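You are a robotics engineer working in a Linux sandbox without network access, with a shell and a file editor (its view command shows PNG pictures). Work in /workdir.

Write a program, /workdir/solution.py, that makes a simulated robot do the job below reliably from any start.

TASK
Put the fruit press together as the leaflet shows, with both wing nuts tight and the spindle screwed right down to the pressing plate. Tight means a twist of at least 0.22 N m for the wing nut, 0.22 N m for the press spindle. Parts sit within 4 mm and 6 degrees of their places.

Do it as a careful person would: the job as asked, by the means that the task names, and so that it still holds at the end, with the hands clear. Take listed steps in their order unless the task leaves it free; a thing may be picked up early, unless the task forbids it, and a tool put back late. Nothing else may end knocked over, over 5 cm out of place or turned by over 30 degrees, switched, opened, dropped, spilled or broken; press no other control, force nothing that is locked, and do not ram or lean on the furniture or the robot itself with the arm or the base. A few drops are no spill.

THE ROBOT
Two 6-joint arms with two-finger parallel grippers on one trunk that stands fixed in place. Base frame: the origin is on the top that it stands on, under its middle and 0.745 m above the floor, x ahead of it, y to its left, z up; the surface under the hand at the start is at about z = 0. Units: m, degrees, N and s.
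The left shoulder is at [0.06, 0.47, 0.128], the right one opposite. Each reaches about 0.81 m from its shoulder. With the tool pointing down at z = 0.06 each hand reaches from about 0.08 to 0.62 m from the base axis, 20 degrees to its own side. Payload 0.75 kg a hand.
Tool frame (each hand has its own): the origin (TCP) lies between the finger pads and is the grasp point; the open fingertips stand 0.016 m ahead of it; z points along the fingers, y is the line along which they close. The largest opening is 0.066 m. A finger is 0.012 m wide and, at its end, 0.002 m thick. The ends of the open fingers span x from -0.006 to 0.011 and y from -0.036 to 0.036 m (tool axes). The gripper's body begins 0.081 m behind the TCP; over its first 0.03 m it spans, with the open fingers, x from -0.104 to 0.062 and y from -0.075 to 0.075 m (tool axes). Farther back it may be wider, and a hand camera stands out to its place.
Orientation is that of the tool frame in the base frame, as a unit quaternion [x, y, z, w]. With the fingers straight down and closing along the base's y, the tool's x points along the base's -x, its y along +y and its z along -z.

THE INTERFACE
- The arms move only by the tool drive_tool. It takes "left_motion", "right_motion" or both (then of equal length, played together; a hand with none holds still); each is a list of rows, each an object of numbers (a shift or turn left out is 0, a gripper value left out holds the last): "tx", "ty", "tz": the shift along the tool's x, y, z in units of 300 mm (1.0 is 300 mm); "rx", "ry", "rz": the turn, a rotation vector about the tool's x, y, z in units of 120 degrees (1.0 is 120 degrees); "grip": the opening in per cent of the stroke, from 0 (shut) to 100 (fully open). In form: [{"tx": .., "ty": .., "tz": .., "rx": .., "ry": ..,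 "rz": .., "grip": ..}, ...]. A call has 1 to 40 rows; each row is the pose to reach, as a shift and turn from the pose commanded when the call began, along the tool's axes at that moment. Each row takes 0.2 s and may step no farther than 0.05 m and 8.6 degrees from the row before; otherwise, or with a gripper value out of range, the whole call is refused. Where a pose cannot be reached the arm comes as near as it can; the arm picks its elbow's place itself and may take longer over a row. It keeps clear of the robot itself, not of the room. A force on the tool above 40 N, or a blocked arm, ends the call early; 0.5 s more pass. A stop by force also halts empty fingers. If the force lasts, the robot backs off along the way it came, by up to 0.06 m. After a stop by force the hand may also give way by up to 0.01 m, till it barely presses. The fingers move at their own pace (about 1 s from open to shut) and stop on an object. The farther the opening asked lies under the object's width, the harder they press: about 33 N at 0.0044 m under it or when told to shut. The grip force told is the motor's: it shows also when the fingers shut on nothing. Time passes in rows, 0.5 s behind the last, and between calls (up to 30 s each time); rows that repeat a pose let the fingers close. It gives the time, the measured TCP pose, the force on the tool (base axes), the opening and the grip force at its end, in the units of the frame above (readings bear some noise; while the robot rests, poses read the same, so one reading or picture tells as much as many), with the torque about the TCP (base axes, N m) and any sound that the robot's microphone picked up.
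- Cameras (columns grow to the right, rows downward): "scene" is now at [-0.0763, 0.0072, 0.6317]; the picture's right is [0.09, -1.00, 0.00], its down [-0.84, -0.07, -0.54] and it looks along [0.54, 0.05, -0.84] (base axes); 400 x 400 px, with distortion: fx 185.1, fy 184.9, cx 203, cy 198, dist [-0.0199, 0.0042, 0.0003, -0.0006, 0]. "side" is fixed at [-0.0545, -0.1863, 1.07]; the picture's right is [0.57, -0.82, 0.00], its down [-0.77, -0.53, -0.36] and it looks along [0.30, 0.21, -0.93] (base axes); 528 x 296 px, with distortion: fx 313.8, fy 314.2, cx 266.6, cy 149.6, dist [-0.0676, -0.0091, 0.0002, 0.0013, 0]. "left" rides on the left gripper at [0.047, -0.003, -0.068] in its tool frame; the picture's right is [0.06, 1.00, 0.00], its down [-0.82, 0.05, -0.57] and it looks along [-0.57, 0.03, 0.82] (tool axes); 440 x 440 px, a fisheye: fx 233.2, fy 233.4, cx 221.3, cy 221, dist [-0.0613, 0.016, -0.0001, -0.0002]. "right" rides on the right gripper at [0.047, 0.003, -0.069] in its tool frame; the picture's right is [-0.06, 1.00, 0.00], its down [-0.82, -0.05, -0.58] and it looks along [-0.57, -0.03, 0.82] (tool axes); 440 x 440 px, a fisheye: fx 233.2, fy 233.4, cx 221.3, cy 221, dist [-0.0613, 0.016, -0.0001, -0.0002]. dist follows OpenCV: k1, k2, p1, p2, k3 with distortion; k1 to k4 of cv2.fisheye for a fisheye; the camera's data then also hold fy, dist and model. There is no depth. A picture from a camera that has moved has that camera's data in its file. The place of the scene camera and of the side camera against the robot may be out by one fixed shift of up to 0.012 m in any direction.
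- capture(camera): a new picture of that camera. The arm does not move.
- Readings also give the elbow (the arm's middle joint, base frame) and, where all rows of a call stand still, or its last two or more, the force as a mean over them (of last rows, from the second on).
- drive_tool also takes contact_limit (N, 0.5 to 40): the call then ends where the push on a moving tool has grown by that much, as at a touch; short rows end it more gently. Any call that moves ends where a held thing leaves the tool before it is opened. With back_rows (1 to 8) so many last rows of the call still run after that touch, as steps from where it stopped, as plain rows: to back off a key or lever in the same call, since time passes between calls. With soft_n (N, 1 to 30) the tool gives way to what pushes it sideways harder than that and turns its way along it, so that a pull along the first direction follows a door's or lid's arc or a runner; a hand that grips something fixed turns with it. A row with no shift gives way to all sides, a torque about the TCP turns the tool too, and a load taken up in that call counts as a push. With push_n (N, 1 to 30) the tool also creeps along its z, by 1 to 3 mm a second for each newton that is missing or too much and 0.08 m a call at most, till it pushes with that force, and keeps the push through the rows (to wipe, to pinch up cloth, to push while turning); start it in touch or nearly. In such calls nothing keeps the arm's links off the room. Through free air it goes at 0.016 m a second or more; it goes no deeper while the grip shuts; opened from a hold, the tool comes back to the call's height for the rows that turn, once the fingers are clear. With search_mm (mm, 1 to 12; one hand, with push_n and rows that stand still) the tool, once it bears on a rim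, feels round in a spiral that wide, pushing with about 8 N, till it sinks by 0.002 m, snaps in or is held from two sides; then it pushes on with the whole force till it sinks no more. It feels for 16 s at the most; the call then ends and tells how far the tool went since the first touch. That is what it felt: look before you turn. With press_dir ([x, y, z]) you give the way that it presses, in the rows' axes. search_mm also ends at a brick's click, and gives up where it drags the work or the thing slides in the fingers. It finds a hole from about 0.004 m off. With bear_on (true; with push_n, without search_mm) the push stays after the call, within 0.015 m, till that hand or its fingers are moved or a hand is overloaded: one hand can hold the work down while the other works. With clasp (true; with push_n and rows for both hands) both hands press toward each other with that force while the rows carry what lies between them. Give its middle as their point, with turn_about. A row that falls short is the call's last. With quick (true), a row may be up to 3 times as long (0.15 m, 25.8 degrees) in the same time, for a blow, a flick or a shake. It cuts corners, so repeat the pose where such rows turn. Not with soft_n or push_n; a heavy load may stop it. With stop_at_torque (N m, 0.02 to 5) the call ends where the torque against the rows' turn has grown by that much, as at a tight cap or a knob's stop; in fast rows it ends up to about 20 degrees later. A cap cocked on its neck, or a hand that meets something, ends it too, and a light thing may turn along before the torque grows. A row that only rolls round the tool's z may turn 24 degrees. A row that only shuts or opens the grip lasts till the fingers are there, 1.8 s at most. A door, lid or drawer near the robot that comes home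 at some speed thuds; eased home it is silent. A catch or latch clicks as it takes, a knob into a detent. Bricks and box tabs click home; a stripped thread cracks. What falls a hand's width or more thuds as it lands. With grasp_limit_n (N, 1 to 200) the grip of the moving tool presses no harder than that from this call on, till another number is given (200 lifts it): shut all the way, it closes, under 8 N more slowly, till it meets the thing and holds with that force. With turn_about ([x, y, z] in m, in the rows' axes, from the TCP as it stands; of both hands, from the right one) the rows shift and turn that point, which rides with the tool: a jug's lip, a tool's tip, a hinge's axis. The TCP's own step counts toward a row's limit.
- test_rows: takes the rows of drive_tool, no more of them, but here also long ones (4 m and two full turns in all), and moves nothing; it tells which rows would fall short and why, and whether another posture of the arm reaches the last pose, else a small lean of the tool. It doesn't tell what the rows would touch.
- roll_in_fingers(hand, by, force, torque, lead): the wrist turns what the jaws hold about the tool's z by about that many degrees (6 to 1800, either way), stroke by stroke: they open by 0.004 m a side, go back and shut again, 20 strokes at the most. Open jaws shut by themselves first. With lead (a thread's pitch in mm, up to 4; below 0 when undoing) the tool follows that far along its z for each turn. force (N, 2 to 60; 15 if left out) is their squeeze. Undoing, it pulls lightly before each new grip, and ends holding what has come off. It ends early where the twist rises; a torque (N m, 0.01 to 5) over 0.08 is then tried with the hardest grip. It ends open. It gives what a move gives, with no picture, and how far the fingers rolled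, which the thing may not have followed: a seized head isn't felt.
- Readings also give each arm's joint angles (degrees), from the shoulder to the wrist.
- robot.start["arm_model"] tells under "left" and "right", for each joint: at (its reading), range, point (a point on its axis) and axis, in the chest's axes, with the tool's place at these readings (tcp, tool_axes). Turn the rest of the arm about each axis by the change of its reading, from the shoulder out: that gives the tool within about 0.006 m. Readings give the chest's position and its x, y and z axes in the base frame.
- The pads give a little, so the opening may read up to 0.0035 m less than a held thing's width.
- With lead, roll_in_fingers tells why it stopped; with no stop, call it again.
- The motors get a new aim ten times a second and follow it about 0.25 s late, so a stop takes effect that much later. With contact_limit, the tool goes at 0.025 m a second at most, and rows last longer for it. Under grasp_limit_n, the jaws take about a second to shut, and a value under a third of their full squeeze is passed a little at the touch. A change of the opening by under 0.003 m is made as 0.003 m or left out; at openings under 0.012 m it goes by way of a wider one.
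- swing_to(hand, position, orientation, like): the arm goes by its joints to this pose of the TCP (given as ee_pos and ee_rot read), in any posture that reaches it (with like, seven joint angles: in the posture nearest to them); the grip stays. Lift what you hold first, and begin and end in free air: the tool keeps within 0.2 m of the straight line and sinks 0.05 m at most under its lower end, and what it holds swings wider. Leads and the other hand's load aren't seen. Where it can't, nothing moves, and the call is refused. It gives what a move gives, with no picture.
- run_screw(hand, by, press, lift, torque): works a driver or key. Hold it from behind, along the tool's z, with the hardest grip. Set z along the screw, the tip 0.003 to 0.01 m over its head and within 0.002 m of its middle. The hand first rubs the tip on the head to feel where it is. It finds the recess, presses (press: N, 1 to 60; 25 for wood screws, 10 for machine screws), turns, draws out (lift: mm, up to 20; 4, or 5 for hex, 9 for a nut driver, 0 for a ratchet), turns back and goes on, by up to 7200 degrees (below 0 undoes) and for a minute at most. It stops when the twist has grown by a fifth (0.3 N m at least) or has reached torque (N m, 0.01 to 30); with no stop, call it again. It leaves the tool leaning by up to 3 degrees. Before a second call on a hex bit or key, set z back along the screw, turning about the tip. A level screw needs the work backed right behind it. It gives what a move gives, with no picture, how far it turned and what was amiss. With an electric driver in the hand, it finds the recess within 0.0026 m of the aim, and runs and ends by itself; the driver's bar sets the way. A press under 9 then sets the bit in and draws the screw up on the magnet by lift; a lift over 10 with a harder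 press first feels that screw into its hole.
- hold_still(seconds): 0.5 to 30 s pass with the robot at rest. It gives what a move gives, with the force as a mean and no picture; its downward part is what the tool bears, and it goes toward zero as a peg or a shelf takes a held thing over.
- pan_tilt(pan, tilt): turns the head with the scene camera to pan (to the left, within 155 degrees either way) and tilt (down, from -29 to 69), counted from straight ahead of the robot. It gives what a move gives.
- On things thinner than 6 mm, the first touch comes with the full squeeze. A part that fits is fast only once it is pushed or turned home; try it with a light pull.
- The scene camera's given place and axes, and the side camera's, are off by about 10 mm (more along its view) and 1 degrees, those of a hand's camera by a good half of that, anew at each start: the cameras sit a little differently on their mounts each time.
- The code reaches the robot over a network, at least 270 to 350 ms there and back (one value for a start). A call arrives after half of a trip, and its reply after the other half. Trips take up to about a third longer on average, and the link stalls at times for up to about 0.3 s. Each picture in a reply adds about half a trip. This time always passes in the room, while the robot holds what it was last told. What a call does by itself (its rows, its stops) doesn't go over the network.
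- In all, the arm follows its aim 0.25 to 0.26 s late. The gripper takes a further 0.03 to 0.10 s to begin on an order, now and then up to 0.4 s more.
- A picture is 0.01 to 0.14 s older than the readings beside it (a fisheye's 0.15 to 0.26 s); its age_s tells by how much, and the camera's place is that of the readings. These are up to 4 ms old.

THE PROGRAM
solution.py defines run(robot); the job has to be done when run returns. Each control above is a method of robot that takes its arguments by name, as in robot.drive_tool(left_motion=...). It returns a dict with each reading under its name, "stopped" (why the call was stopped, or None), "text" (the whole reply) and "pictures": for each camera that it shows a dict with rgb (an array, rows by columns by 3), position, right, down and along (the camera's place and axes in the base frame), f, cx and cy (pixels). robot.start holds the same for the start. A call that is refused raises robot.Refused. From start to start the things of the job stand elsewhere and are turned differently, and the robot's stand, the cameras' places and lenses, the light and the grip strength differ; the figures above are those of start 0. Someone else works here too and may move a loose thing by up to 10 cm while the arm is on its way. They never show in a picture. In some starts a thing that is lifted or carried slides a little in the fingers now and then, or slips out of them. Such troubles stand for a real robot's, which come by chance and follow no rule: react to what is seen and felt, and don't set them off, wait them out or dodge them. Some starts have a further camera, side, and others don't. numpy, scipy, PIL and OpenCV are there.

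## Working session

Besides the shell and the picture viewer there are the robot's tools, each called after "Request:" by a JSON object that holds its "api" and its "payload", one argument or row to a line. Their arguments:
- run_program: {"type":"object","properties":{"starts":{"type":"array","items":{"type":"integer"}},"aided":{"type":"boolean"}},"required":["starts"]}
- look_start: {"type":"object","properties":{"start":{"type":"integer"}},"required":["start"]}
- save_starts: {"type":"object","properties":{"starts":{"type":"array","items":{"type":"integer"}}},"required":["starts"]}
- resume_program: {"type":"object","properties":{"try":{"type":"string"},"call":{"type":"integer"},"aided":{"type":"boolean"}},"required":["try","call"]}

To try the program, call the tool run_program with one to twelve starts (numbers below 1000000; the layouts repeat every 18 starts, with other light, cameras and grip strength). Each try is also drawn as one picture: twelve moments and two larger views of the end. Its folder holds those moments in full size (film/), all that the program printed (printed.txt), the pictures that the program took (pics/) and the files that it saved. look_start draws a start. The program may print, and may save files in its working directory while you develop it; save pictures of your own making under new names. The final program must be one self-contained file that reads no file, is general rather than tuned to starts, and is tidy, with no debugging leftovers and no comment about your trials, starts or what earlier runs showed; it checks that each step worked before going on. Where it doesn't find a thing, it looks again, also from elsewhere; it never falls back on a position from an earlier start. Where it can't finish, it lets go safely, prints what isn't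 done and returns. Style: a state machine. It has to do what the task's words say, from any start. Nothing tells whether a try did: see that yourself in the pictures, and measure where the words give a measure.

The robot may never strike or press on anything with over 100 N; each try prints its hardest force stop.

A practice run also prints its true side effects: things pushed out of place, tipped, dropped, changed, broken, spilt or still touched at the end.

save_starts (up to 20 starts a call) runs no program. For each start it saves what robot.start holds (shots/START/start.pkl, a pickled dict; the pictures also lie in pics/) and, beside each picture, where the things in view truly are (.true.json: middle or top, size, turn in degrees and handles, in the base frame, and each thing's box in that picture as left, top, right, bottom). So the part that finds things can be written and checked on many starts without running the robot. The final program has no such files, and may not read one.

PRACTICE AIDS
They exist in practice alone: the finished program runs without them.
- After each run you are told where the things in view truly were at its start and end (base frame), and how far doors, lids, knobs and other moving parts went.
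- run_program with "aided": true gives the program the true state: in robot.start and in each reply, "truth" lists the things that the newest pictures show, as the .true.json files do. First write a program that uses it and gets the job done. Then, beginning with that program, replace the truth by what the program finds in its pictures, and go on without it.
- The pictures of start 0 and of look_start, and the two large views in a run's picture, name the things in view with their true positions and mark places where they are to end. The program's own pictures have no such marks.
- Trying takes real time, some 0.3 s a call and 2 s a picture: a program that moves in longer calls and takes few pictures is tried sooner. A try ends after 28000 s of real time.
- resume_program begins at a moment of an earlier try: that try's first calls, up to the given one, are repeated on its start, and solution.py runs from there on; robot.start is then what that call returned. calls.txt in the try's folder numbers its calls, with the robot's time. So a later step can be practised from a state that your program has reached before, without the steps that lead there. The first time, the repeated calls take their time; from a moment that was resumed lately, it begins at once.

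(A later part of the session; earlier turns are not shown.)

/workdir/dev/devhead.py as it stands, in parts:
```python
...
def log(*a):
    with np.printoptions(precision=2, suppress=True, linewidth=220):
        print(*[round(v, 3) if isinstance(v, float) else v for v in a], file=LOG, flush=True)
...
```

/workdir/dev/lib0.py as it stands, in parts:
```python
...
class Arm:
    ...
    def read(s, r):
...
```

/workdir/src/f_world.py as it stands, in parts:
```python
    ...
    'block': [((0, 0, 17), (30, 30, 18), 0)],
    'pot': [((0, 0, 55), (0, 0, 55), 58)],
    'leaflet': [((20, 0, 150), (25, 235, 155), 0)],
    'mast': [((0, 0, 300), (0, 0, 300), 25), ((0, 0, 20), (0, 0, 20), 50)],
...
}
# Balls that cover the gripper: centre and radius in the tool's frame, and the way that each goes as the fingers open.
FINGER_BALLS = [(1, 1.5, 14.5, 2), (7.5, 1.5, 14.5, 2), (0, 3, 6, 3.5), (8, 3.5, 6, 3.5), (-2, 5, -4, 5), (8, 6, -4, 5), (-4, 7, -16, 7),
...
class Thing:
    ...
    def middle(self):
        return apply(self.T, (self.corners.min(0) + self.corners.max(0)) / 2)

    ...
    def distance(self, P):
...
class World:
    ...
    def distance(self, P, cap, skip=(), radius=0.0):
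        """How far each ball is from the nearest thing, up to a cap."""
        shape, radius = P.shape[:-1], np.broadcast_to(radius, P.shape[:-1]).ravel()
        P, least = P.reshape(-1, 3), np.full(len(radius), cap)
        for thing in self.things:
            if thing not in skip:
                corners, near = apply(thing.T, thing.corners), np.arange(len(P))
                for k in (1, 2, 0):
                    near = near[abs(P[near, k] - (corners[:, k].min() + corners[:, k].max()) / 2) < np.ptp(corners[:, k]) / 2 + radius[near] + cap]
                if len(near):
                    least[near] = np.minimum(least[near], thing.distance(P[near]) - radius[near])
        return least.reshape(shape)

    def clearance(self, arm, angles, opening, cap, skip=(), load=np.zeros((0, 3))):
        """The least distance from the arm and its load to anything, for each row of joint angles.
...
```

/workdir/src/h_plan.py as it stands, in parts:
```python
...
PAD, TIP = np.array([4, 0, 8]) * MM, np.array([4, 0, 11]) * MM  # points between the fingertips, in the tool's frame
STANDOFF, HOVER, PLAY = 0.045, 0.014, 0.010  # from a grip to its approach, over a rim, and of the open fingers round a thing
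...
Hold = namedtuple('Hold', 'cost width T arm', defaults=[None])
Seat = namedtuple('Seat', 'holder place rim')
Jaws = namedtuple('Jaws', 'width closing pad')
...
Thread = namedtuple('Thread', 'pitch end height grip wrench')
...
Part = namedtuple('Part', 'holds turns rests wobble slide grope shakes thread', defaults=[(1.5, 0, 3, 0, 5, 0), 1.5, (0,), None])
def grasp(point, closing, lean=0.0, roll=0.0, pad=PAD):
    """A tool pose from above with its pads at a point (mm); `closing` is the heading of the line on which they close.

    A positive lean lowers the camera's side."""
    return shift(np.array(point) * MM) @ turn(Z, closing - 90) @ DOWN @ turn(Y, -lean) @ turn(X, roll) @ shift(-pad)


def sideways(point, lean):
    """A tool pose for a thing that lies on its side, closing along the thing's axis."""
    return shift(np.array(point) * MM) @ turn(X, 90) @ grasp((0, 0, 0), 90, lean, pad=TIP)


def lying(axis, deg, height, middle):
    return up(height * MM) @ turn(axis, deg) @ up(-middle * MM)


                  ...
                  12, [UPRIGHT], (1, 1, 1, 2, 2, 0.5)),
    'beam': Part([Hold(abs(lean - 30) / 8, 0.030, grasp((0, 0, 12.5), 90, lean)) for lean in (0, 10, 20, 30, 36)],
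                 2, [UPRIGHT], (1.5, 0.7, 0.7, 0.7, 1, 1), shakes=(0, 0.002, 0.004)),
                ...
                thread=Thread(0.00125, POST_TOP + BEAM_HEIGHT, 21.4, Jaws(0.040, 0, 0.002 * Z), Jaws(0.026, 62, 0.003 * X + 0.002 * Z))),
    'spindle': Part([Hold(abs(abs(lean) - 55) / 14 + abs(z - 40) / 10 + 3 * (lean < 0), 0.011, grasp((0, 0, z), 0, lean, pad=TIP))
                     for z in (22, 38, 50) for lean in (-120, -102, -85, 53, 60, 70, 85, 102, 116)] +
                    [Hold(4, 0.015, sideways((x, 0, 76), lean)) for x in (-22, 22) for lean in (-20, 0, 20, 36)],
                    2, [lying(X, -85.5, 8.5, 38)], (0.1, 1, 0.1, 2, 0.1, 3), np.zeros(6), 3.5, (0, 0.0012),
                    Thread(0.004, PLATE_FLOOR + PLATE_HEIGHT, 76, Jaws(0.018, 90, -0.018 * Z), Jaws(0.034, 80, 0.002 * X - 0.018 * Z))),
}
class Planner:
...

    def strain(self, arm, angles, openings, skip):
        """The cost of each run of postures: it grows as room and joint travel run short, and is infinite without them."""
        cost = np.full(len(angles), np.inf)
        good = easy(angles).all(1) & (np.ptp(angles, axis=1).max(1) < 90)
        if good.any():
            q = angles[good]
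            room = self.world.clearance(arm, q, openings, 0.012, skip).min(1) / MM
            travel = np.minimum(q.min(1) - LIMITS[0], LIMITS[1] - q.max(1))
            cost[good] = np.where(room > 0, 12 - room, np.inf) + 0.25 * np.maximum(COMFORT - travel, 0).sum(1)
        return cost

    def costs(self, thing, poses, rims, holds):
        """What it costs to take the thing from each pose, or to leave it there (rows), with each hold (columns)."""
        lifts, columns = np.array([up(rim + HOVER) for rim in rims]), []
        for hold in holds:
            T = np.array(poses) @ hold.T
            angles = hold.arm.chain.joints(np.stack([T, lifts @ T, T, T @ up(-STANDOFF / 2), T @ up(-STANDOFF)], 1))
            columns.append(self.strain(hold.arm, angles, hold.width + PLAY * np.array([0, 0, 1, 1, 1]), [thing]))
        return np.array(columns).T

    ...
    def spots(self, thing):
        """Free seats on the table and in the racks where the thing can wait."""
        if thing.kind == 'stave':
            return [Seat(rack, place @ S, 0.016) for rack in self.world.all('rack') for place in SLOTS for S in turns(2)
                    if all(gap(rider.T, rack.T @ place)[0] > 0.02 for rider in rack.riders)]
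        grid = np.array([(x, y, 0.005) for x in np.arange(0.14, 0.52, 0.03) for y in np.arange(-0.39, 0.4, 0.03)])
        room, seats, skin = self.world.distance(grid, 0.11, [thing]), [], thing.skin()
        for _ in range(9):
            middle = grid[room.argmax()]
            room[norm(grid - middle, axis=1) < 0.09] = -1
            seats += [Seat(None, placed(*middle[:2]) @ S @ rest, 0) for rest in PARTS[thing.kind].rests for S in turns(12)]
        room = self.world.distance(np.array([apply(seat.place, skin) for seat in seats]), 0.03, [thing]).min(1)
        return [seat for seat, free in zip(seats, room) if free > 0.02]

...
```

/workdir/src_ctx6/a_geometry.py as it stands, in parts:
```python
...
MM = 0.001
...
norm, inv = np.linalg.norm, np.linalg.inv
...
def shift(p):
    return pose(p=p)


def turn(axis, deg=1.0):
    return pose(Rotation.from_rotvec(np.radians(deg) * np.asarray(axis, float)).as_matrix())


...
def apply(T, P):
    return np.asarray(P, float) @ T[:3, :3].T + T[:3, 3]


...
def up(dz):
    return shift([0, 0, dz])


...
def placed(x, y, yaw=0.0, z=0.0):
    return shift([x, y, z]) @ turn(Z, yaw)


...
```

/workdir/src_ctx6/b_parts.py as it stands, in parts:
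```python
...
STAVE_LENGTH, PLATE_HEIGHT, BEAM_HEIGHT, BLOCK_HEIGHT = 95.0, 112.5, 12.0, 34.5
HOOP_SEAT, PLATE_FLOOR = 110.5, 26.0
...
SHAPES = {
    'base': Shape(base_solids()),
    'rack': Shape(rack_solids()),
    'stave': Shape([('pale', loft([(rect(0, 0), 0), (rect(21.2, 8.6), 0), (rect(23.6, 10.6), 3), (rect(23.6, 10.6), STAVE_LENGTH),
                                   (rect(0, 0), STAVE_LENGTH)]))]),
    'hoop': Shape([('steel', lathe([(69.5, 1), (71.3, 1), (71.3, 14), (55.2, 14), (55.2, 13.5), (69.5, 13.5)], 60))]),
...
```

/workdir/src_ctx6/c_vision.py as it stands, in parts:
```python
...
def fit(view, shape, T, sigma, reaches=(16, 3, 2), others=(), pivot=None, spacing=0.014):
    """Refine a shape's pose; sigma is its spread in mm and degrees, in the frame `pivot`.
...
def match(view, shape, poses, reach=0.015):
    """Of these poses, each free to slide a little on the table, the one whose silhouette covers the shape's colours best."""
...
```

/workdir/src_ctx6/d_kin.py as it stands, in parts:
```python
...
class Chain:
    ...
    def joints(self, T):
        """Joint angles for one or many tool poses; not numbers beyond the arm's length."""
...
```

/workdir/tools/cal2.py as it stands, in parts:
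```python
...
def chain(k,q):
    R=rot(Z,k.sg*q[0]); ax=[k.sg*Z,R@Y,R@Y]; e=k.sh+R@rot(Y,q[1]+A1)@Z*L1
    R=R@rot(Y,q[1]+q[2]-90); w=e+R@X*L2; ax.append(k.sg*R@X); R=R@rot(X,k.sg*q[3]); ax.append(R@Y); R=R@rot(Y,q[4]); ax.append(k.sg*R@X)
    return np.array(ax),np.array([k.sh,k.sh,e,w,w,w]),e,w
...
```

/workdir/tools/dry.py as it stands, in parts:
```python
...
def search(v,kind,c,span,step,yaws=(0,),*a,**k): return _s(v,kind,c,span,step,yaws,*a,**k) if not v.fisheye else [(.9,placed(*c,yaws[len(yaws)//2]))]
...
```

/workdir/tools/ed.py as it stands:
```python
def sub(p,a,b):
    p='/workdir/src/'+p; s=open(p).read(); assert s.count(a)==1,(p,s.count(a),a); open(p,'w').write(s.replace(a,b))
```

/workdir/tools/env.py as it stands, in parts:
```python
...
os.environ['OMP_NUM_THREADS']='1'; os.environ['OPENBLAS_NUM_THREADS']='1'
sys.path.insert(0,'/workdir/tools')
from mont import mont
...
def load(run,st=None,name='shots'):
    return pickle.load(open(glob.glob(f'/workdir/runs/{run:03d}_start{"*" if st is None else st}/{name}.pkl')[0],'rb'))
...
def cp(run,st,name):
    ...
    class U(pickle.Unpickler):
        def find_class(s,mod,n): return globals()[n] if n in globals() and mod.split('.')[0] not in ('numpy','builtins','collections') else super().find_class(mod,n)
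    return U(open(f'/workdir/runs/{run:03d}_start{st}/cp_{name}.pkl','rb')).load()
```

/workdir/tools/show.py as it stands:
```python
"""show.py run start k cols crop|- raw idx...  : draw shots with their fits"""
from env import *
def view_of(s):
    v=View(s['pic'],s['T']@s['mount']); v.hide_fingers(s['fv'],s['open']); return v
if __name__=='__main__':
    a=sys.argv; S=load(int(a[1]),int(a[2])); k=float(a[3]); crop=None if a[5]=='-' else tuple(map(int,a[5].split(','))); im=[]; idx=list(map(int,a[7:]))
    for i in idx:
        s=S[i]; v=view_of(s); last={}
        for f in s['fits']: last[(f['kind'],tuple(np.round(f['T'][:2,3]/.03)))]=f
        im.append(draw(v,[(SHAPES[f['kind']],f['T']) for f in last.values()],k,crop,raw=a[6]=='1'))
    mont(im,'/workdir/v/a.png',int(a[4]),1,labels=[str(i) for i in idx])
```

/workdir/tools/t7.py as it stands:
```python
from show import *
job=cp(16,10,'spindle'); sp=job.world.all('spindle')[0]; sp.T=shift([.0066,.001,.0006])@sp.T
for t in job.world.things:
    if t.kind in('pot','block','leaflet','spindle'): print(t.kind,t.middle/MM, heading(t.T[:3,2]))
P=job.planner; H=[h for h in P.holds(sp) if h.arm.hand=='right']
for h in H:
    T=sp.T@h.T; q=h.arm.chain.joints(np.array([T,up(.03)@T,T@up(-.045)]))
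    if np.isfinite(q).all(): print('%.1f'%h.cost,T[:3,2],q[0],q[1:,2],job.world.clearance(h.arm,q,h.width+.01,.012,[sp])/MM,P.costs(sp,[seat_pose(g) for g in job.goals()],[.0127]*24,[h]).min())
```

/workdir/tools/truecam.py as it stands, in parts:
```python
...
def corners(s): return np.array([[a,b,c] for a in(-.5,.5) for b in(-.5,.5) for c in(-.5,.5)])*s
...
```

View /workdir/v/a.png

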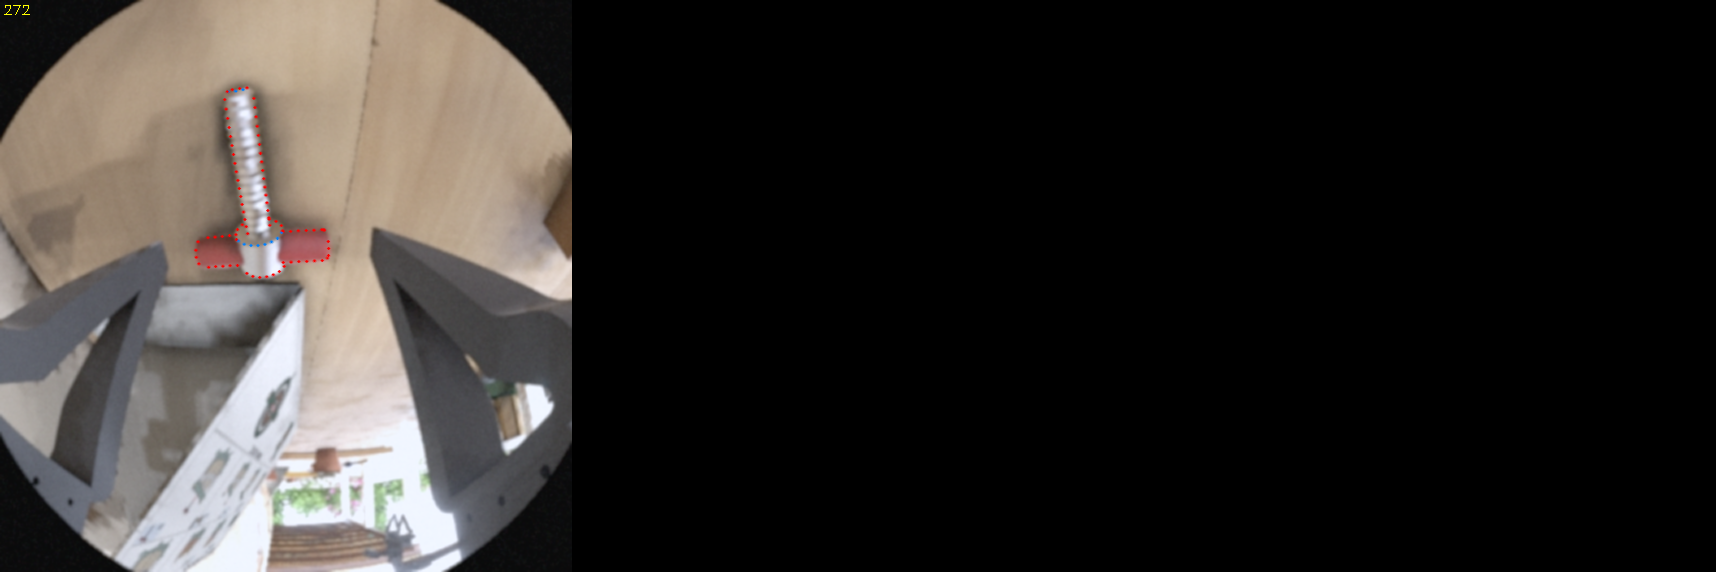

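```bash
cd /workdir && sed -i "s/def find_class(s,mod,n): return globals/def find_class(s,mod,n): return Job if n=='Exp' else globals/" tools/env.py && python tools/t7.py; cat tools/mont.py
```

```text
pot [ 443.51 -549.06   55.  ] 0.0
pot [ 687.51 -525.06   55.  ] 0.0
pot [723.51 410.94  55.  ] 0.0
pot [495.51 490.94  55.  ] 0.0
leaflet [ 691.32 -103.41  119.9 ] 6.000000000000001
block [ 439.02 -409.27   17.09] 134.04101812617537
spindle [ 653.33 -382.03    9.42] 95.24510623564359
4.0 [-0.    0.09 -1.  ] [ 9.91 56.27 38.11  5.14 84.93  4.25] [33.15 30.24] [-10.34 -10.34  -5.67] 1.890118828168596
4.0 [ 0.34  0.12 -0.93] [10.68 38.4  74.28  4.03 46.68  4.13] [72.21 76.79] [-8.32  6.68 12.  ] 2.301249871023934
4.0 [ 0.58  0.13 -0.8 ] [11.6  31.93 91.98  1.13 19.48  7.11] [90.63 97.81] [-8.13  6.87 12.  ] 2.2562194910815307
4.0 [ 0.34  0.12 -0.93] [10.25 48.01 56.21  3.76 55.14  4.34] [53.56 59.89] [-21.86 -15.88  -7.29] 2.446246011198305
4.0 [ 0.58  0.13 -0.8 ] [11.04 39.24 78.29  1.62 25.87  6.27] [76.84 85.2 ] [-20.11 -15.51  -4.95] 2.07588555829588
import sys, cv2, numpy as np
def mont(files, dst, cols, k=1.0, crop=None, labels=None):
    ims=[]
    for i,f in enumerate(files):
        im = cv2.imread(f) if isinstance(f,str) else f
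        if im is None: continue
        if crop: l,t,r,b=crop; im=im[t:b,l:r]
        im=cv2.resize(im,None,fx=k,fy=k,interpolation=cv2.INTER_CUBIC)
        lab = labels[i] if labels else (f[-28:] if isinstance(f,str) else str(i))
        cv2.putText(im,lab,(3,14),cv2.FONT_HERSHEY_SIMPLEX,0.45,(0,255,255),1)
        ims.append(im)
    h=max(i.shape[0] for i in ims); w=max(i.shape[1] for i in ims)
    rows=(len(ims)+cols-1)//cols
    out=np.zeros((rows*h,cols*w,3),np.uint8)
    for i,im in enumerate(ims):
        out[(i//cols)*h:(i//cols)*h+im.shape[0],(i%cols)*w:(i%cols)*w+im.shape[1]]=im
    cv2.imwrite(dst,out)
if __name__=='__main__':
    a=sys.argv
    crop=None if a[4]=='-' else tuple(map(int,a[4].split(',')))
    mont(a[5:],a[1],int(a[2]),float(a[3]),crop)
```

```bash
cd /workdir && cp -r src src_ctx7 && sed -i 's/    h=max(i.shape\[0\] for i in ims)/    cols=min(cols,len(ims)); h=max(i.shape[0] for i in ims)/' tools/mont.py && cat > /tmp/e1.py <<'E'
import sys; sys.path.insert(0,'/workdir/tools')
from ed import sub
# world: vague things
sub('f_world.py',"    'pot': [((0, 0, 55), (0, 0, 55), 58)],\n    'leaflet': [((20, 0, 150), (25, 235, 155), 0)],",
    "    'pot': [((0, 0, 50), (0, 0, 50), 46)],\n    'leaflet': [((25, 0, 145), (20, 220, 150), 0)],")
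sub('f_world.py',"# Balls that cover the gripper","VAGUE = 0.015  # the further berth for things that are only seen from afar, given up grudgingly\n# Balls that cover the gripper")
sub('f_world.py',"""                    near = near[abs(P[near, k] - (corners[:, k].min() + corners[:, k].max()) / 2) < np.ptp(corners[:, k]) / 2 + radius[near] + cap]
                if len(near):
                    least[near] = np.minimum(least[near], thing.distance(P[near]) - radius[near])
""","""                    middle, half = (corners[:, k].min() + corners[:, k].max()) / 2, np.ptp(corners[:, k]) / 2
                    near = near[abs(P[near, k] - middle) < half + radius[near] + cap + VAGUE]
                if len(near):
                    room = thing.distance(P[near]) - radius[near]
                    least[near] = np.minimum(least[near], np.maximum(room - VAGUE, room / 8) if thing.kind in ('pot', 'leaflet') else room)
""")
# plan
sub('h_plan.py','''def sideways(point, lean):
    """A tool pose for a thing that lies on its side, closing along the thing's axis."""
    return shift(np.array(point) * MM) @ turn(X, 90) @ grasp((0, 0, 0), 90, lean, pad=TIP)''','''def sideways(point, lean, roll=0.0):
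    """A tool pose for a thing that lies on its side, closing along the thing's axis."""
    return shift(np.array(point) * MM) @ turn(X, 90 + roll) @ grasp((0, 0, 0), 90, lean, pad=TIP)''')
sub('h_plan.py',"""    'beam': Part([Hold(abs(lean - 30) / 8, 0.030, grasp((0, 0, 12.5), 90, lean)) for lean in (0, 10, 20, 30, 36)],""",
"""    'beam': Part([Hold(abs(lean - 30) / 8 + abs(x) / 2, 0.030, grasp((x, 0, 12.5), 90, lean))
                  for x in (0, -25, 25, -50, 50) for lean in (0, 10, 20, 30, 36)],""")
sub('h_plan.py',"""    'spindle': Part([Hold(abs(abs(lean) - 55) / 14 + abs(z - 40) / 10 + 3 * (lean < 0), 0.011, grasp((0, 0, z), 0, lean, pad=TIP))
                     for z in (22, 38, 50) for lean in (-120, -102, -85, 53, 60, 70, 85, 102, 116)] +
                    [Hold(4, 0.015, sideways((x, 0, 76), lean)) for x in (-22, 22) for lean in (-20, 0, 20, 36)],
                    2, [lying(X, -85.5, 8.5, 38)], (0.1, 1, 0.1, 2, 0.1, 3), np.zeros(6), 3.5, (0, 0.0012),
                    Thread(0.004, PLATE_FLOOR + PLATE_HEIGHT, 76, Jaws(0.018, 90, -0.018 * Z), Jaws(0.034, 80, 0.002 * X - 0.018 * Z))),""",
"""    'spindle': Part([Hold(abs(abs(lean) - 55) / 14 + (38 - z) / 8 + 3 * (lean < 0) + abs(roll) / 2, 0.011, grasp((0, 0, z), roll, lean, pad=TIP))
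                     for z in (22, 36) for lean in (-120, -102, -85, 55, 70, 85, 102, 116) for roll in (0, -14, 14)] +
                    [Hold(1 + abs(roll) / 2, 0.015, sideways((x, 0, 76), lean, roll))
                     for x in (-22, 22) for lean in (-20, 0, 20, 36) for roll in (0, -18, 18)],
                    2, [lying(X, -85.5, 8.5, 38)], (0.1, 0.5, 0.1, 1.5, 0.1, 0.5), np.zeros(6), 2.5, (0, 0.0012, 0.0025),
                    Thread(0.00175, PLATE_FLOOR + PLATE_HEIGHT + 1.5, 76, Jaws(0.017, 90, -0.018 * Z), Jaws(0.034, 80, 0.002 * X - 0.018 * Z))),""")
sub('h_plan.py',"""            angles = hold.arm.chain.joints(np.stack([T, lifts @ T, T, T @ up(-STANDOFF / 2), T @ up(-STANDOFF)], 1))
            columns.append(self.strain(hold.arm, angles, hold.width + PLAY * np.array([0, 0, 1, 1, 1]), [thing]))""",
"""            angles = hold.arm.chain.joints(np.stack([lifts @ T, T, T @ up(-STANDOFF / 2), T @ up(-STANDOFF)], 1))
            columns.append(self.strain(hold.arm, angles, hold.width + PLAY, [thing]))""")
sub('h_plan.py',"def strain(self, arm, angles, openings, skip):","def strain(self, arm, angles, opening, skip):")
sub('h_plan.py',"self.world.clearance(arm, q, openings, 0.012, skip)","self.world.clearance(arm, q, opening, 0.012, skip)")
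sub('h_plan.py',"seats += [Seat(None, placed(*middle[:2]) @ S @ rest, 0)","seats += [Seat(None, placed(*middle[:2], z=0.002) @ S @ rest, 0)")
E
python /tmp/e1.py && python tools/t7.py
```

```text
pot [ 443.51 -549.06   55.  ] 0.0
pot [ 687.51 -525.06   55.  ] 0.0
pot [723.51 410.94  55.  ] 0.0
pot [495.51 490.94  55.  ] 0.0
leaflet [ 691.32 -103.41  119.9 ] 6.000000000000001
block [ 439.02 -409.27   17.09] 134.04101812617537
spindle [ 653.33 -382.03    9.42] 95.24510623564359
16.6 [ 0.16  0.59 -0.79] [-6.14 53.94 52.42 39.56 71.62 63.11] [50.71 52.3 ] [-7.47 -4.42 -1.71] inf
15.4 [ 0.21  0.31 -0.93] [-0.28 47.92 58.24 20.75 62.52 75.79] [55.93 59.25] [-6.09 -0.75  0.88] inf
14.1 [ 0.24  0.02 -0.97] [ 6.13 46.29 59.27 -0.24 60.19 92.25] [56.74 60.43] [-3.3  11.73 12.  ] inf
9.0 [ 0.25 -0.48 -0.84] [ 17.53  54.34  49.43 -33.72  73.19 -63.47] [47.25 48.66] [-7.22  0.93  1.91] 9.574549682240118
10.1 [ 0.25 -0.24 -0.94] [ 12.58  48.76  56.08 -18.49  64.48 -73.06] [53.6  56.69] [-5.74 12.   12.  ] 9.185994674390386
11.1 [ 0.24  0.02 -0.97] [  6.96  46.38  59.11  -0.48  60.28 -86.82] [56.56 60.27] [-3.32 12.   12.  ] 11.728930749443077
12.4 [ 0.21  0.31 -0.93] [   0.51   47.49   58.6    20.58   62.32 -103.38] [56.25 59.61] [-6.66  1.27  1.63] inf
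13.4 [ 0.17  0.53 -0.83] [  -4.29   51.39   55.     35.75   68.79 -114.11] [53.05 55.24] [-8.32 -0.8  -1.34] inf
14.9 [ 0.16  0.59 -0.79] [-4.75 53.15 53.73 39.72 70.38 63.85] [52.04 53.91] [-4.7  -4.7  -2.71] inf
13.6 [ 0.21  0.31 -0.93] [ 1.17 47.55 58.7  20.48 61.95 77.22] [56.38 59.82] [-2.88 -0.55  1.05] inf
12.4 [ 0.24  0.02 -0.97] [ 7.59 46.3  59.   -0.66 60.46 93.87] [56.42 60.12] [ 1.02 12.   12.  ] 1.834472410846697
7.2 [ 0.25 -0.48 -0.84] [ 18.89  55.2   47.51 -33.55  74.81 -62.94] [45.19 46.31] [-2.18  0.62  1.64] 0.0
8.3 [ 0.25 -0.24 -0.94] [ 14.    49.18  55.02 -18.64  65.52 -71.84] [52.46 55.46] [-0.7   7.42 12.  ] 0.0
9.4 [ 0.24  0.02 -0.97] [  8.42  46.44  58.74  -0.89  60.6  -85.21] [56.15 59.86] [ 1.73 12.   12.  ] 0.6697715617700624
10.6 [ 0.21  0.31 -0.93] [   1.96   47.17   58.97   20.3    61.79 -101.92] [56.6  60.08] [-1.62  7.03  6.88] inf
11.6 [ 0.17  0.53 -0.83] [  -2.87   50.74   56.01   35.8    67.7  -113.15] [54.05 56.49] [-3.27  0.21 -0.48] inf
1.0 [-0.    0.09 -1.  ] [ 9.91 56.27 38.11  5.14 84.93  4.25] [33.15 30.24] [0.58 0.69 1.47] 1.890118828168596
10.0 [-0.03  0.39 -0.92] [ 3.6  56.29 41.17 23.32 83.51 -4.55] [37.47 35.09] [0.81 4.98 9.15] inf
1.0 [ 0.34  0.12 -0.93] [10.68 38.4  74.28  4.03 46.68  4.13] [72.21 76.79] [ 0.62  2.58 12.  ] 2.301249871023934
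10.0 [ 0.36 -0.18 -0.91] [ 17.53  40.64  70.98 -20.54  52.37  20.41] [68.94 72.87] [ 0.55  1.99 12.  ] 0.0
10.0 [ 0.31  0.4  -0.86] [  3.87  39.29  75.81  30.65  47.81 -14.72] [74.1  78.61] [ 0.83  4.83 12.  ] inf
1.0 [ 0.58  0.13 -0.8 ] [11.6  31.93 91.98  1.13 19.48  7.11] [90.63 97.81] [ 0.64  2.8  12.  ] 2.2562194910815307
10.0 [ 0.61 -0.13 -0.79] [ 18.19  33.75  89.43 -40.23  28.48  39.87] [88.14 94.76] [ 0.6   1.99 12.  ] 0.0
10.0 [ 0.56  0.37 -0.74] [  5.03  32.94  93.19  52.    23.97 -35.51] [92.1  99.26] [ 0.88  5.12 12.  ] inf
10.0 [0.32 0.24 0.92] [   7.82   96.97   38.08  -12.2  -113.88  -11.95] [48.43 28.2 ] [-222.09 -192.09 -263.4 ] inf
1.0 [ 0.34  0.12 -0.93] [10.25 48.01 56.21  3.76 55.14  4.34] [53.56 59.89] [-0.89 -0.4   0.96] 2.446246011198305
10.0 [ 0.36 -0.18 -0.91] [ 16.58  50.67  51.95 -18.26  60.57  15.79] [49.19 55.04] [-3.03 -1.17 -0.52] 0.0
10.0 [ 0.31  0.4  -0.86] [ 3.98 48.59 58.13 27.37 55.1  -9.41] [55.97 62.09] [0.27 0.45 5.93] inf
1.0 [ 0.58  0.13 -0.8 ] [11.04 39.24 78.29  1.62 25.87  6.27] [76.84 85.2 ] [-0.92 -0.26  1.23] 2.07588555829588
10.0 [ 0.61 -0.13 -0.79] [ 17.08  41.1   75.54 -32.94  33.17  30.75] [74.13 82.02] [-1.62 -0.63  0.29] 0.0
10.0 [ 0.56  0.37 -0.74] [  5.05  40.08  79.58  42.32  28.38 -24.72] [78.41 86.71] [0.04 0.37 5.44] inf
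```

```bash
cd /workdir && sed -n 128,222p runs/016_start17/log.txt | grep -v -E "way|settle" | cut -c1-120 | awk '!(/^  fit/ && $2==p && $3==q){print} {p=$2;q=$3}' | head -64; python tools/show.py 16 17 2.2 3 110,60,330,280 0 50 51 53 56 58 60
```

```text
  lower aim 17.0 0 [ 0.93  0.24 20.63] [-0.3, 0.3, 0.2]
  lower aim 17.0 0.002 [ 1.5   0.15 17.62] [-1.9, -3.6, -2.6]
  lower aim -3.0 0 [1.88 0.72 0.75] [0.7, -1.6, 6.8]
  fit 47 beam 0.60 n41 [ 0.05  0.1  -0.1 ] [-0.06  0.44  0.02]
  lowered [ 1.8  -0.48  1.42] tilt 0.5
  fit 48 beam 0.60 n37 [1.36 0.3  1.01] [-0.77  0.22  0.13]
PLACED beam [1.34 0.22 1.01] tilt 0.8 clock 296.6
CHECKPOINT first_wing_nut call 151 clock 296.6
PICK nut [ 477.35 -222.9     8.96] cost 3.12 detours False right hold 3.1 lean 78 [ 33.39  42.84  65.12  -4.87  82.2  -2
  fit 49 nut 0.65 n70 [-0.25  0.16 -0.17] [-0.26 -0.25  3.23]
  gripped 40.6 33.1 [0.13 0.8  0.  ]
  fit 50 nut 0.65 n117 [0.76 0.55 0.74] [ 0.6   2.06 -1.02]
PUT nut cost 0.466 goal [321.08  51.54 169.6 ] [  42.59   47.31   53.61   79.81   90.95 -100.07]
  fit 51 nut 0.67 n108 [ 0.42  0.13 -0.37] [ 0.44  0.88 -0.13]
  fit 51 beam 0.55 n25 [-1.98  4.77  0.69] [ 0.19 -0.01  0.28]
  lower aim -3.0 0 [-0.08  0.35  4.28] [2.7, 1.7, 5.9]
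  lower aim -3.0 0.002 [-0.59 -0.88  4.1 ] [7.8, 5.4, 2.1]
  fit 52 nut 0.67 n108 [-0.09  0.01 -0.22] [ 0.62  0.53 -0.08]
  fit 52 beam 0.42 n24 [-1.09  2.39  0.51] [ 0.13 -0.01 -0.12]
  lower aim -3.0 0 [0.53 0.24 4.53] [2.1, 0.2, 5.9]
  lower aim -3.0 0.002 [-0.38 -0.54  4.52] [6.5, 3.3, 1.5]
  fit 53 nut 0.67 n108 [-0.03 -0.01 -0.16] [-0.14  1.2   0.  ]
  fit 53 beam 0.46 n26 [-0.73  0.41  0.26] [ 0.08 -0.01  0.3 ]
  lower aim -3.0 0 [0.2  0.92 4.55] [2.9, 0.9, 6.3]
  lower aim -3.0 0.002 [0.14 0.27 4.59] [1.0, 0.4, 0.3]
  fit 54 nut 0.66 n108 [ 0.    0.05 -0.08] [-0.45  0.4  -0.22]
  fit 54 beam 0.54 n29 [-0.06 -0.67 -0.06] [-0.02  0.   -0.03]
  lower aim -3.0 0 [-0.54  0.6   5.04] [4.0, 2.6, 7.6]
  lower aim -3.0 0.002 [-1.66 -0.54  5.03] [0.2, -0.7, -0.7]
  fit 55 nut 0.66 n114 [-0.13 -0.05  0.01] [-0.19  1.94  0.01]
  fit 55 beam 0.44 n25 [-0.52  1.22  0.36] [ 0.09 -0.    0.02]
  lower aim -3.0 0 [-1.35 -0.76  4.53] [-5.0, -3.1, 5.2]
  lower aim -3.0 0.002 [-1.17 -0.54  4.56] [4.2, 2.4, 0.5]
  fit 56 nut 0.65 n113 [-0.   -0.02  0.08] [-0.29 -0.27 -0.15]
  fit 56 beam 0.47 n27 [-0.47  1.    0.5 ] [0.12 0.   0.05]
  lower aim -3.0 0 [-0.43  0.29  4.  ] [5.2, 4.7, 7.3]
  lower aim -3.0 0.002 [-0.88 -0.67  4.25] [2.2, 0.0, 0.7]
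  fit 57 nut 0.64 n113 [-0.05 -0.02 -0.11] [-0.51  1.15 -0.07]
  fit 57 beam 0.31 n27 [-0.28  1.3   0.64] [ 0.2  -0.01  0.12]
  lower aim -3.0 0 [0.2  0.13 4.14] [2.7, 0.9, 4.2]
  lower aim -3.0 0.002 [-0.55 -0.29  3.93] [2.4, 1.1, 1.2]
  fit 58 nut 0.65 n111 [ 0.    0.06 -0.02] [ 0.32 -0.54 -0.  ]
  fit 58 beam 0.37 n28 [-0.31  0.67  0.56] [ 0.18 -0.01  0.46]
  lower aim -3.0 0 [ 1.52 -0.18  4.09] [3.0, 0.7, 4.1]
  lower aim -3.0 0.002 [-1.23 -0.09  2.84] [2.3, 1.1, 4.1]
SETBACK first wing nut place the nut does not go in
  search 59 base 0.773 [320.93 -45.04]
  search 59 base 0.917 [320.93 -48.04]
  search 59 base 0.794 [320.93 -45.04]
LOCATED base [311.68 -52.97  86.34] yaw 0 moved 5.7
PUT nut cost 1.737 goal [321.43  52.16 169.81] [  42.42   48.47   55.03   84.87   91.72 -101.81]
  fit 60 nut 0.64 n113 [-0.69  0.04 -0.24] [ 1.44  5.18 -2.77]
SETBACK first wing nut place the nut has turned in the fingers
PUT nut cost 20.475 spot [ 144.5  -157.79    9.  ] [ 76.95  10.53 119.51   1.87  50.34 -39.6 ]
```

View /workdir/v/a.png

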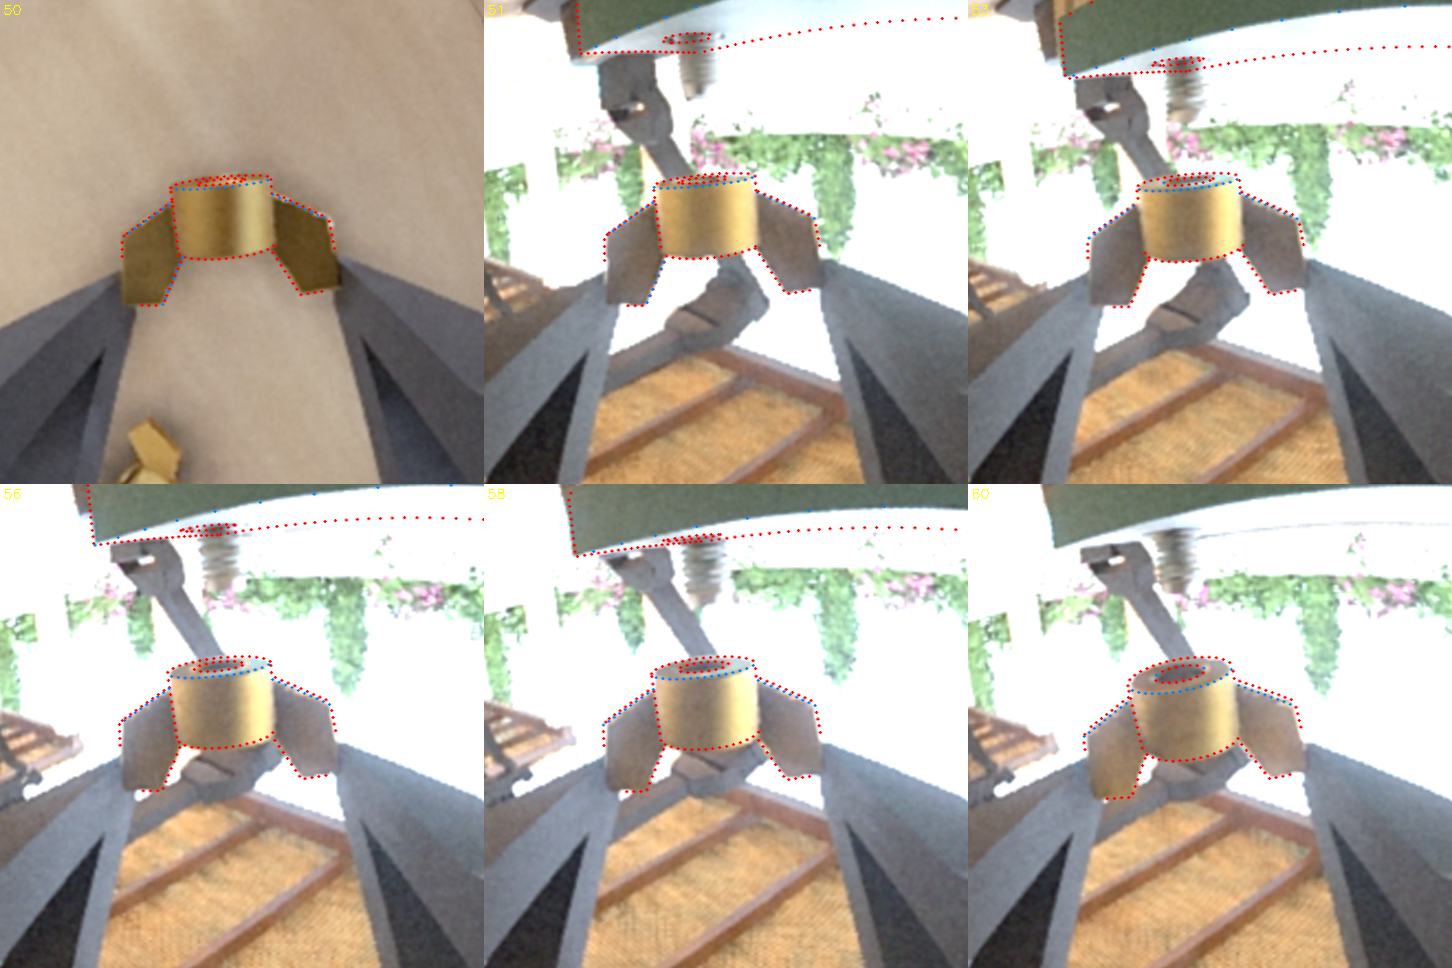

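```bash
cd /workdir && for st in 10 11 12 13 16 17; do awk -v s=$st '/^PUT nut.*goal/{on=1; printf "%s:", s} on&&/fit [0-9]+ beam/{x=$0; sub(/ *fit /,"",x); sub(/\] \[.*/,"]",x); printf " {%s}", x} on&&/lower aim/{x=$0; sub(/.*aim -3.0 /,"",x); sub(/\] \[.*/,"]",x); printf " %s", x} on&&/^(PLACED|SETBACK)/{print " ->", $0; on=0}' runs/016_start$st/log.txt | cut -c1-330 | sed 's/  */ /g'; done
```

```text
10: {229 beam 0.42 n25 [-0.5 0.41 0.02]} 0 [ 0.15 0.38 -0.52] -> PLACED first wing nut [ 0.87 -1.05 -0.21] tilt 1.9 clock 1327.0
10: {253 beam 0.34 n32 [-0.97 2.4 -0.14]} 0 [-0.12 -0.63 2.07] 0.002 [-0.39 -1.84 -0.4 ] -> PLACED second wing nut [-0.52 -0.73 0.09] tilt 0.4 clock 1655.6
11: {187 beam 0.56 n25 [0.64 1.38 0.09]} 0 [0.11 0.43 4.54] 0.002 [-0.6 -2.12 0.62] -> PLACED first wing nut [-0.03 -1.57 0.83] tilt 0.7 clock 1180.4
11: {208 beam 0.33 n66 [-0.86 1.03 0.33]} 0 [0.31 0.57 4.24] 0.002 [-0.36 0.42 3.76] {209 beam 0.40 n69 [-0.51 -0.08 0.4 ]} 0 [0.35 0.41 4.08] 0.002 [ 0.34 -0.84 1.11] -> PLACED second wing nut [-0.35 -1.3 0.95] tilt 1.2 clock 1496.8
12: {145 beam 0.57 n30 [-0.3 1.23 -0.23]} 0 [ 0.97 -1.43 0.07] -> PLACED first wing nut [ 0.03 -0.85 -0.71] tilt 1.4 clock 1020.0
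12: {168 beam 0.56 n22 [-0.11 -0.87 0.01]} 0 [0.83 1.28 4.04] 0.002 [ 0.66 -0.49 1.03] -> PLACED second wing nut [ 0.92 -1.13 0.57] tilt 0.8 clock 1345.4
13: {165 beam 0.27 n21 [-0.53 1.69 0.29]} 0 [-0.36 0.8 1.53] -> PLACED first wing nut [-0.66 0.55 1.49] tilt 1.0 clock 1100.2
13: {186 beam 0.31 n37 [-0.17 1.9 0.02]} 0 [ 0.03 -0.42 4.41] 0.002 [ 0.24 -1.4 1.87] -> PLACED second wing nut [-0.73 -0.02 1.78] tilt 1.2 clock 1393.7
16: {123 beam 0.57 n26 [2.84 0.39 0.19]} 0 [-1.3 0.94 1.57] -> PLACED first wing nut [ 0.06 -0.01 1.23] tilt 1.8 clock 822.4
16: {144 beam 0.37 n42 [0.31 0.26 0.04]} 0 [-0.36 0.96 0.06] -> PLACED second wing nut [-0.22 0.96 0.2 ] tilt 1.0 clock 1117.8
17: {51 beam 0.55 n25 [-1.98 4.77 0.69]} 0 [-0.08 0.35 4.28] 0.002 [-0.59 -0.88 4.1 ] {52 beam 0.42 n24 [-1.09 2.39 0.51]} 0 [0.53 0.24 4.53] 0.002 [-0.38 -0.54 4.52] {53 beam 0.46 n26 [-0.73 0.41 0.26]} 0 [0.2 0.92 4.55] 0.002 [0.14 0.27 4.59] {54 beam 0.54 n29 [-0.06 -0.67 -0.06]} 0 [-0.54 0.6 5.04] 0.002 [-1.66 
17: -> SETBACK first wing nut place the nut has turned in the fingers
17: {66 beam 0.49 n22 [-1.67 2.31 0.46]} 0 [-0.27 0.83 3.93] 0.002 [-0.63 -0.75 4.15] {67 beam 0.53 n30 [-0.39 0.21 0.13]} 0 [-0.01 0.97 4.55] 0.002 [-0.47 0.43 4.59] {68 beam 0.41 n23 [-1.39 0.85 0.54]} 0 [-0. 0.48 3.87] 0.002 [-0.94 0.07 3.79] {69 beam 0.40 n24 [-1.13 1.42 0.55]} 0 [-0.55 0.44 3.63] 0.00
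17: {75 beam 0.48 n26 [0.01 0. 0.03]} 0 [ 0.95 -1.08 0.44] -> PLACED first wing nut [ 0.51 -0.58 0.45] tilt 0.4 clock 595.7
17: {111 beam 0.56 n37 [-0.06 0.42 0.08]} 0 [ 0.76 0.2 -0.66] -> PLACED second wing nut [ 0.91 -0.24 -2.53] tilt 0.5 clock 1039.0
```

```bash
cd /workdir && cat > tools/nu2.py <<'E'
from show import *
import re
for st in (10,11,12,13,16,17):
    S=load(16,st); L=open(f'/workdir/runs/016_start{st}/log.txt').read().splitlines()
    for i,l in enumerate(L):
        if re.match('PUT nut.*goal',l):
            m=[x for x in L[i:i+6] if re.match(r'  fit \d+ beam',x)]
            if not m: continue
            k=int(m[0].split()[1]); s=S[k]; f=s['fits'][-1]; v=view_of(s); O=f['others']; B=[T for kk,T in O if kk=='base'][0]
            goal=np.array([float(x) for x in re.search(r'goal \[(.*?)\]',l)[1].split()])*MM
            d=lambda T,T0:(apply(T@inv(T0),goal)-goal)[:2]/MM
            oth=[(SHAPES[kk],T) for kk,T in O if kk!='base']+[(SHAPES['beam'],f['T0'])]
            T,sc,n=fit(v,SHAPES['base'],B,(1,1,.4,.1,.1,.4),(5,3,2),oth,shift(B[:3,3]),.01)
            j=next(j for j in range(i+1,len(L)) if re.match('PLACED|SETBACK',L[j])); ok=L[j].startswith('PLACED')
            last=[x for x in L[i:j] if 'lower aim' in x][-1]; miss=np.array([float(x) for x in re.search(r'\[(.*?)\]',last)[1].split()])[:2]
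            tries=sum('way' in x for x in L[i:j])
            print(st,k,'beamfit',d(f['T'],f['T0']),'| base %.2f n%d'%(sc,n),d(T,B),'| went on at',d(f['T'],f['T0'])+miss if ok and tries==1 else None)
E
python tools/nu2.py
```

```text
10 229 beamfit [-1.6  0.4] | base 0.39 n31 [-0.75 -0.52] | went on at [-1.45  0.78]
10 253 beamfit [-1.59  2.39] | base 0.34 n27 [-0.74 -1.05] | went on at [-1.98  0.55]
11 187 beamfit [1.06 1.38] | base 0.51 n32 [-0.41  0.19] | went on at [ 0.46 -0.74]
11 208 beamfit [-1.28  1.04] | base 0.43 n44 [1.  0.3] | went on at None
12 145 beamfit [-0.95  1.22] | base 0.38 n33 [-0.46 -0.54] | went on at [ 0.02 -0.21]
12 168 beamfit [ 0.12 -0.88] | base 0.55 n186 [-0.05 -1.33] | went on at [ 0.78 -1.37]
13 165 beamfit [-1.07  1.67] | base 0.36 n31 [ 0.2 -0.1] | went on at [-1.43  2.47]
13 186 beamfit [-0.09  1.89] | base 0.40 n167 [-0.54  0.49] | went on at [0.15 0.49]
16 123 beamfit [3.64 0.38] | base 0.65 n33 [ 0.84 -0.51] | went on at [2.34 1.32]
16 144 beamfit [0.45 0.26] | base 0.44 n162 [0.24 1.24] | went on at [0.09 1.22]
17 51 beamfit [-2.49  4.72] | base 0.50 n31 [0.27 0.18] | went on at None
17 66 beamfit [-1.85  2.29] | base 0.43 n31 [-0.25 -0.25] | went on at None
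17 75 beamfit [-0.25 -0.  ] | base 0.48 n28 [-0.07 -0.2 ] | went on at [ 0.7  -1.08]
17 111 beamfit [1.29 0.43] | base 0.66 n330 [-0.02 -0.02] | went on at [2.05 0.63]
```

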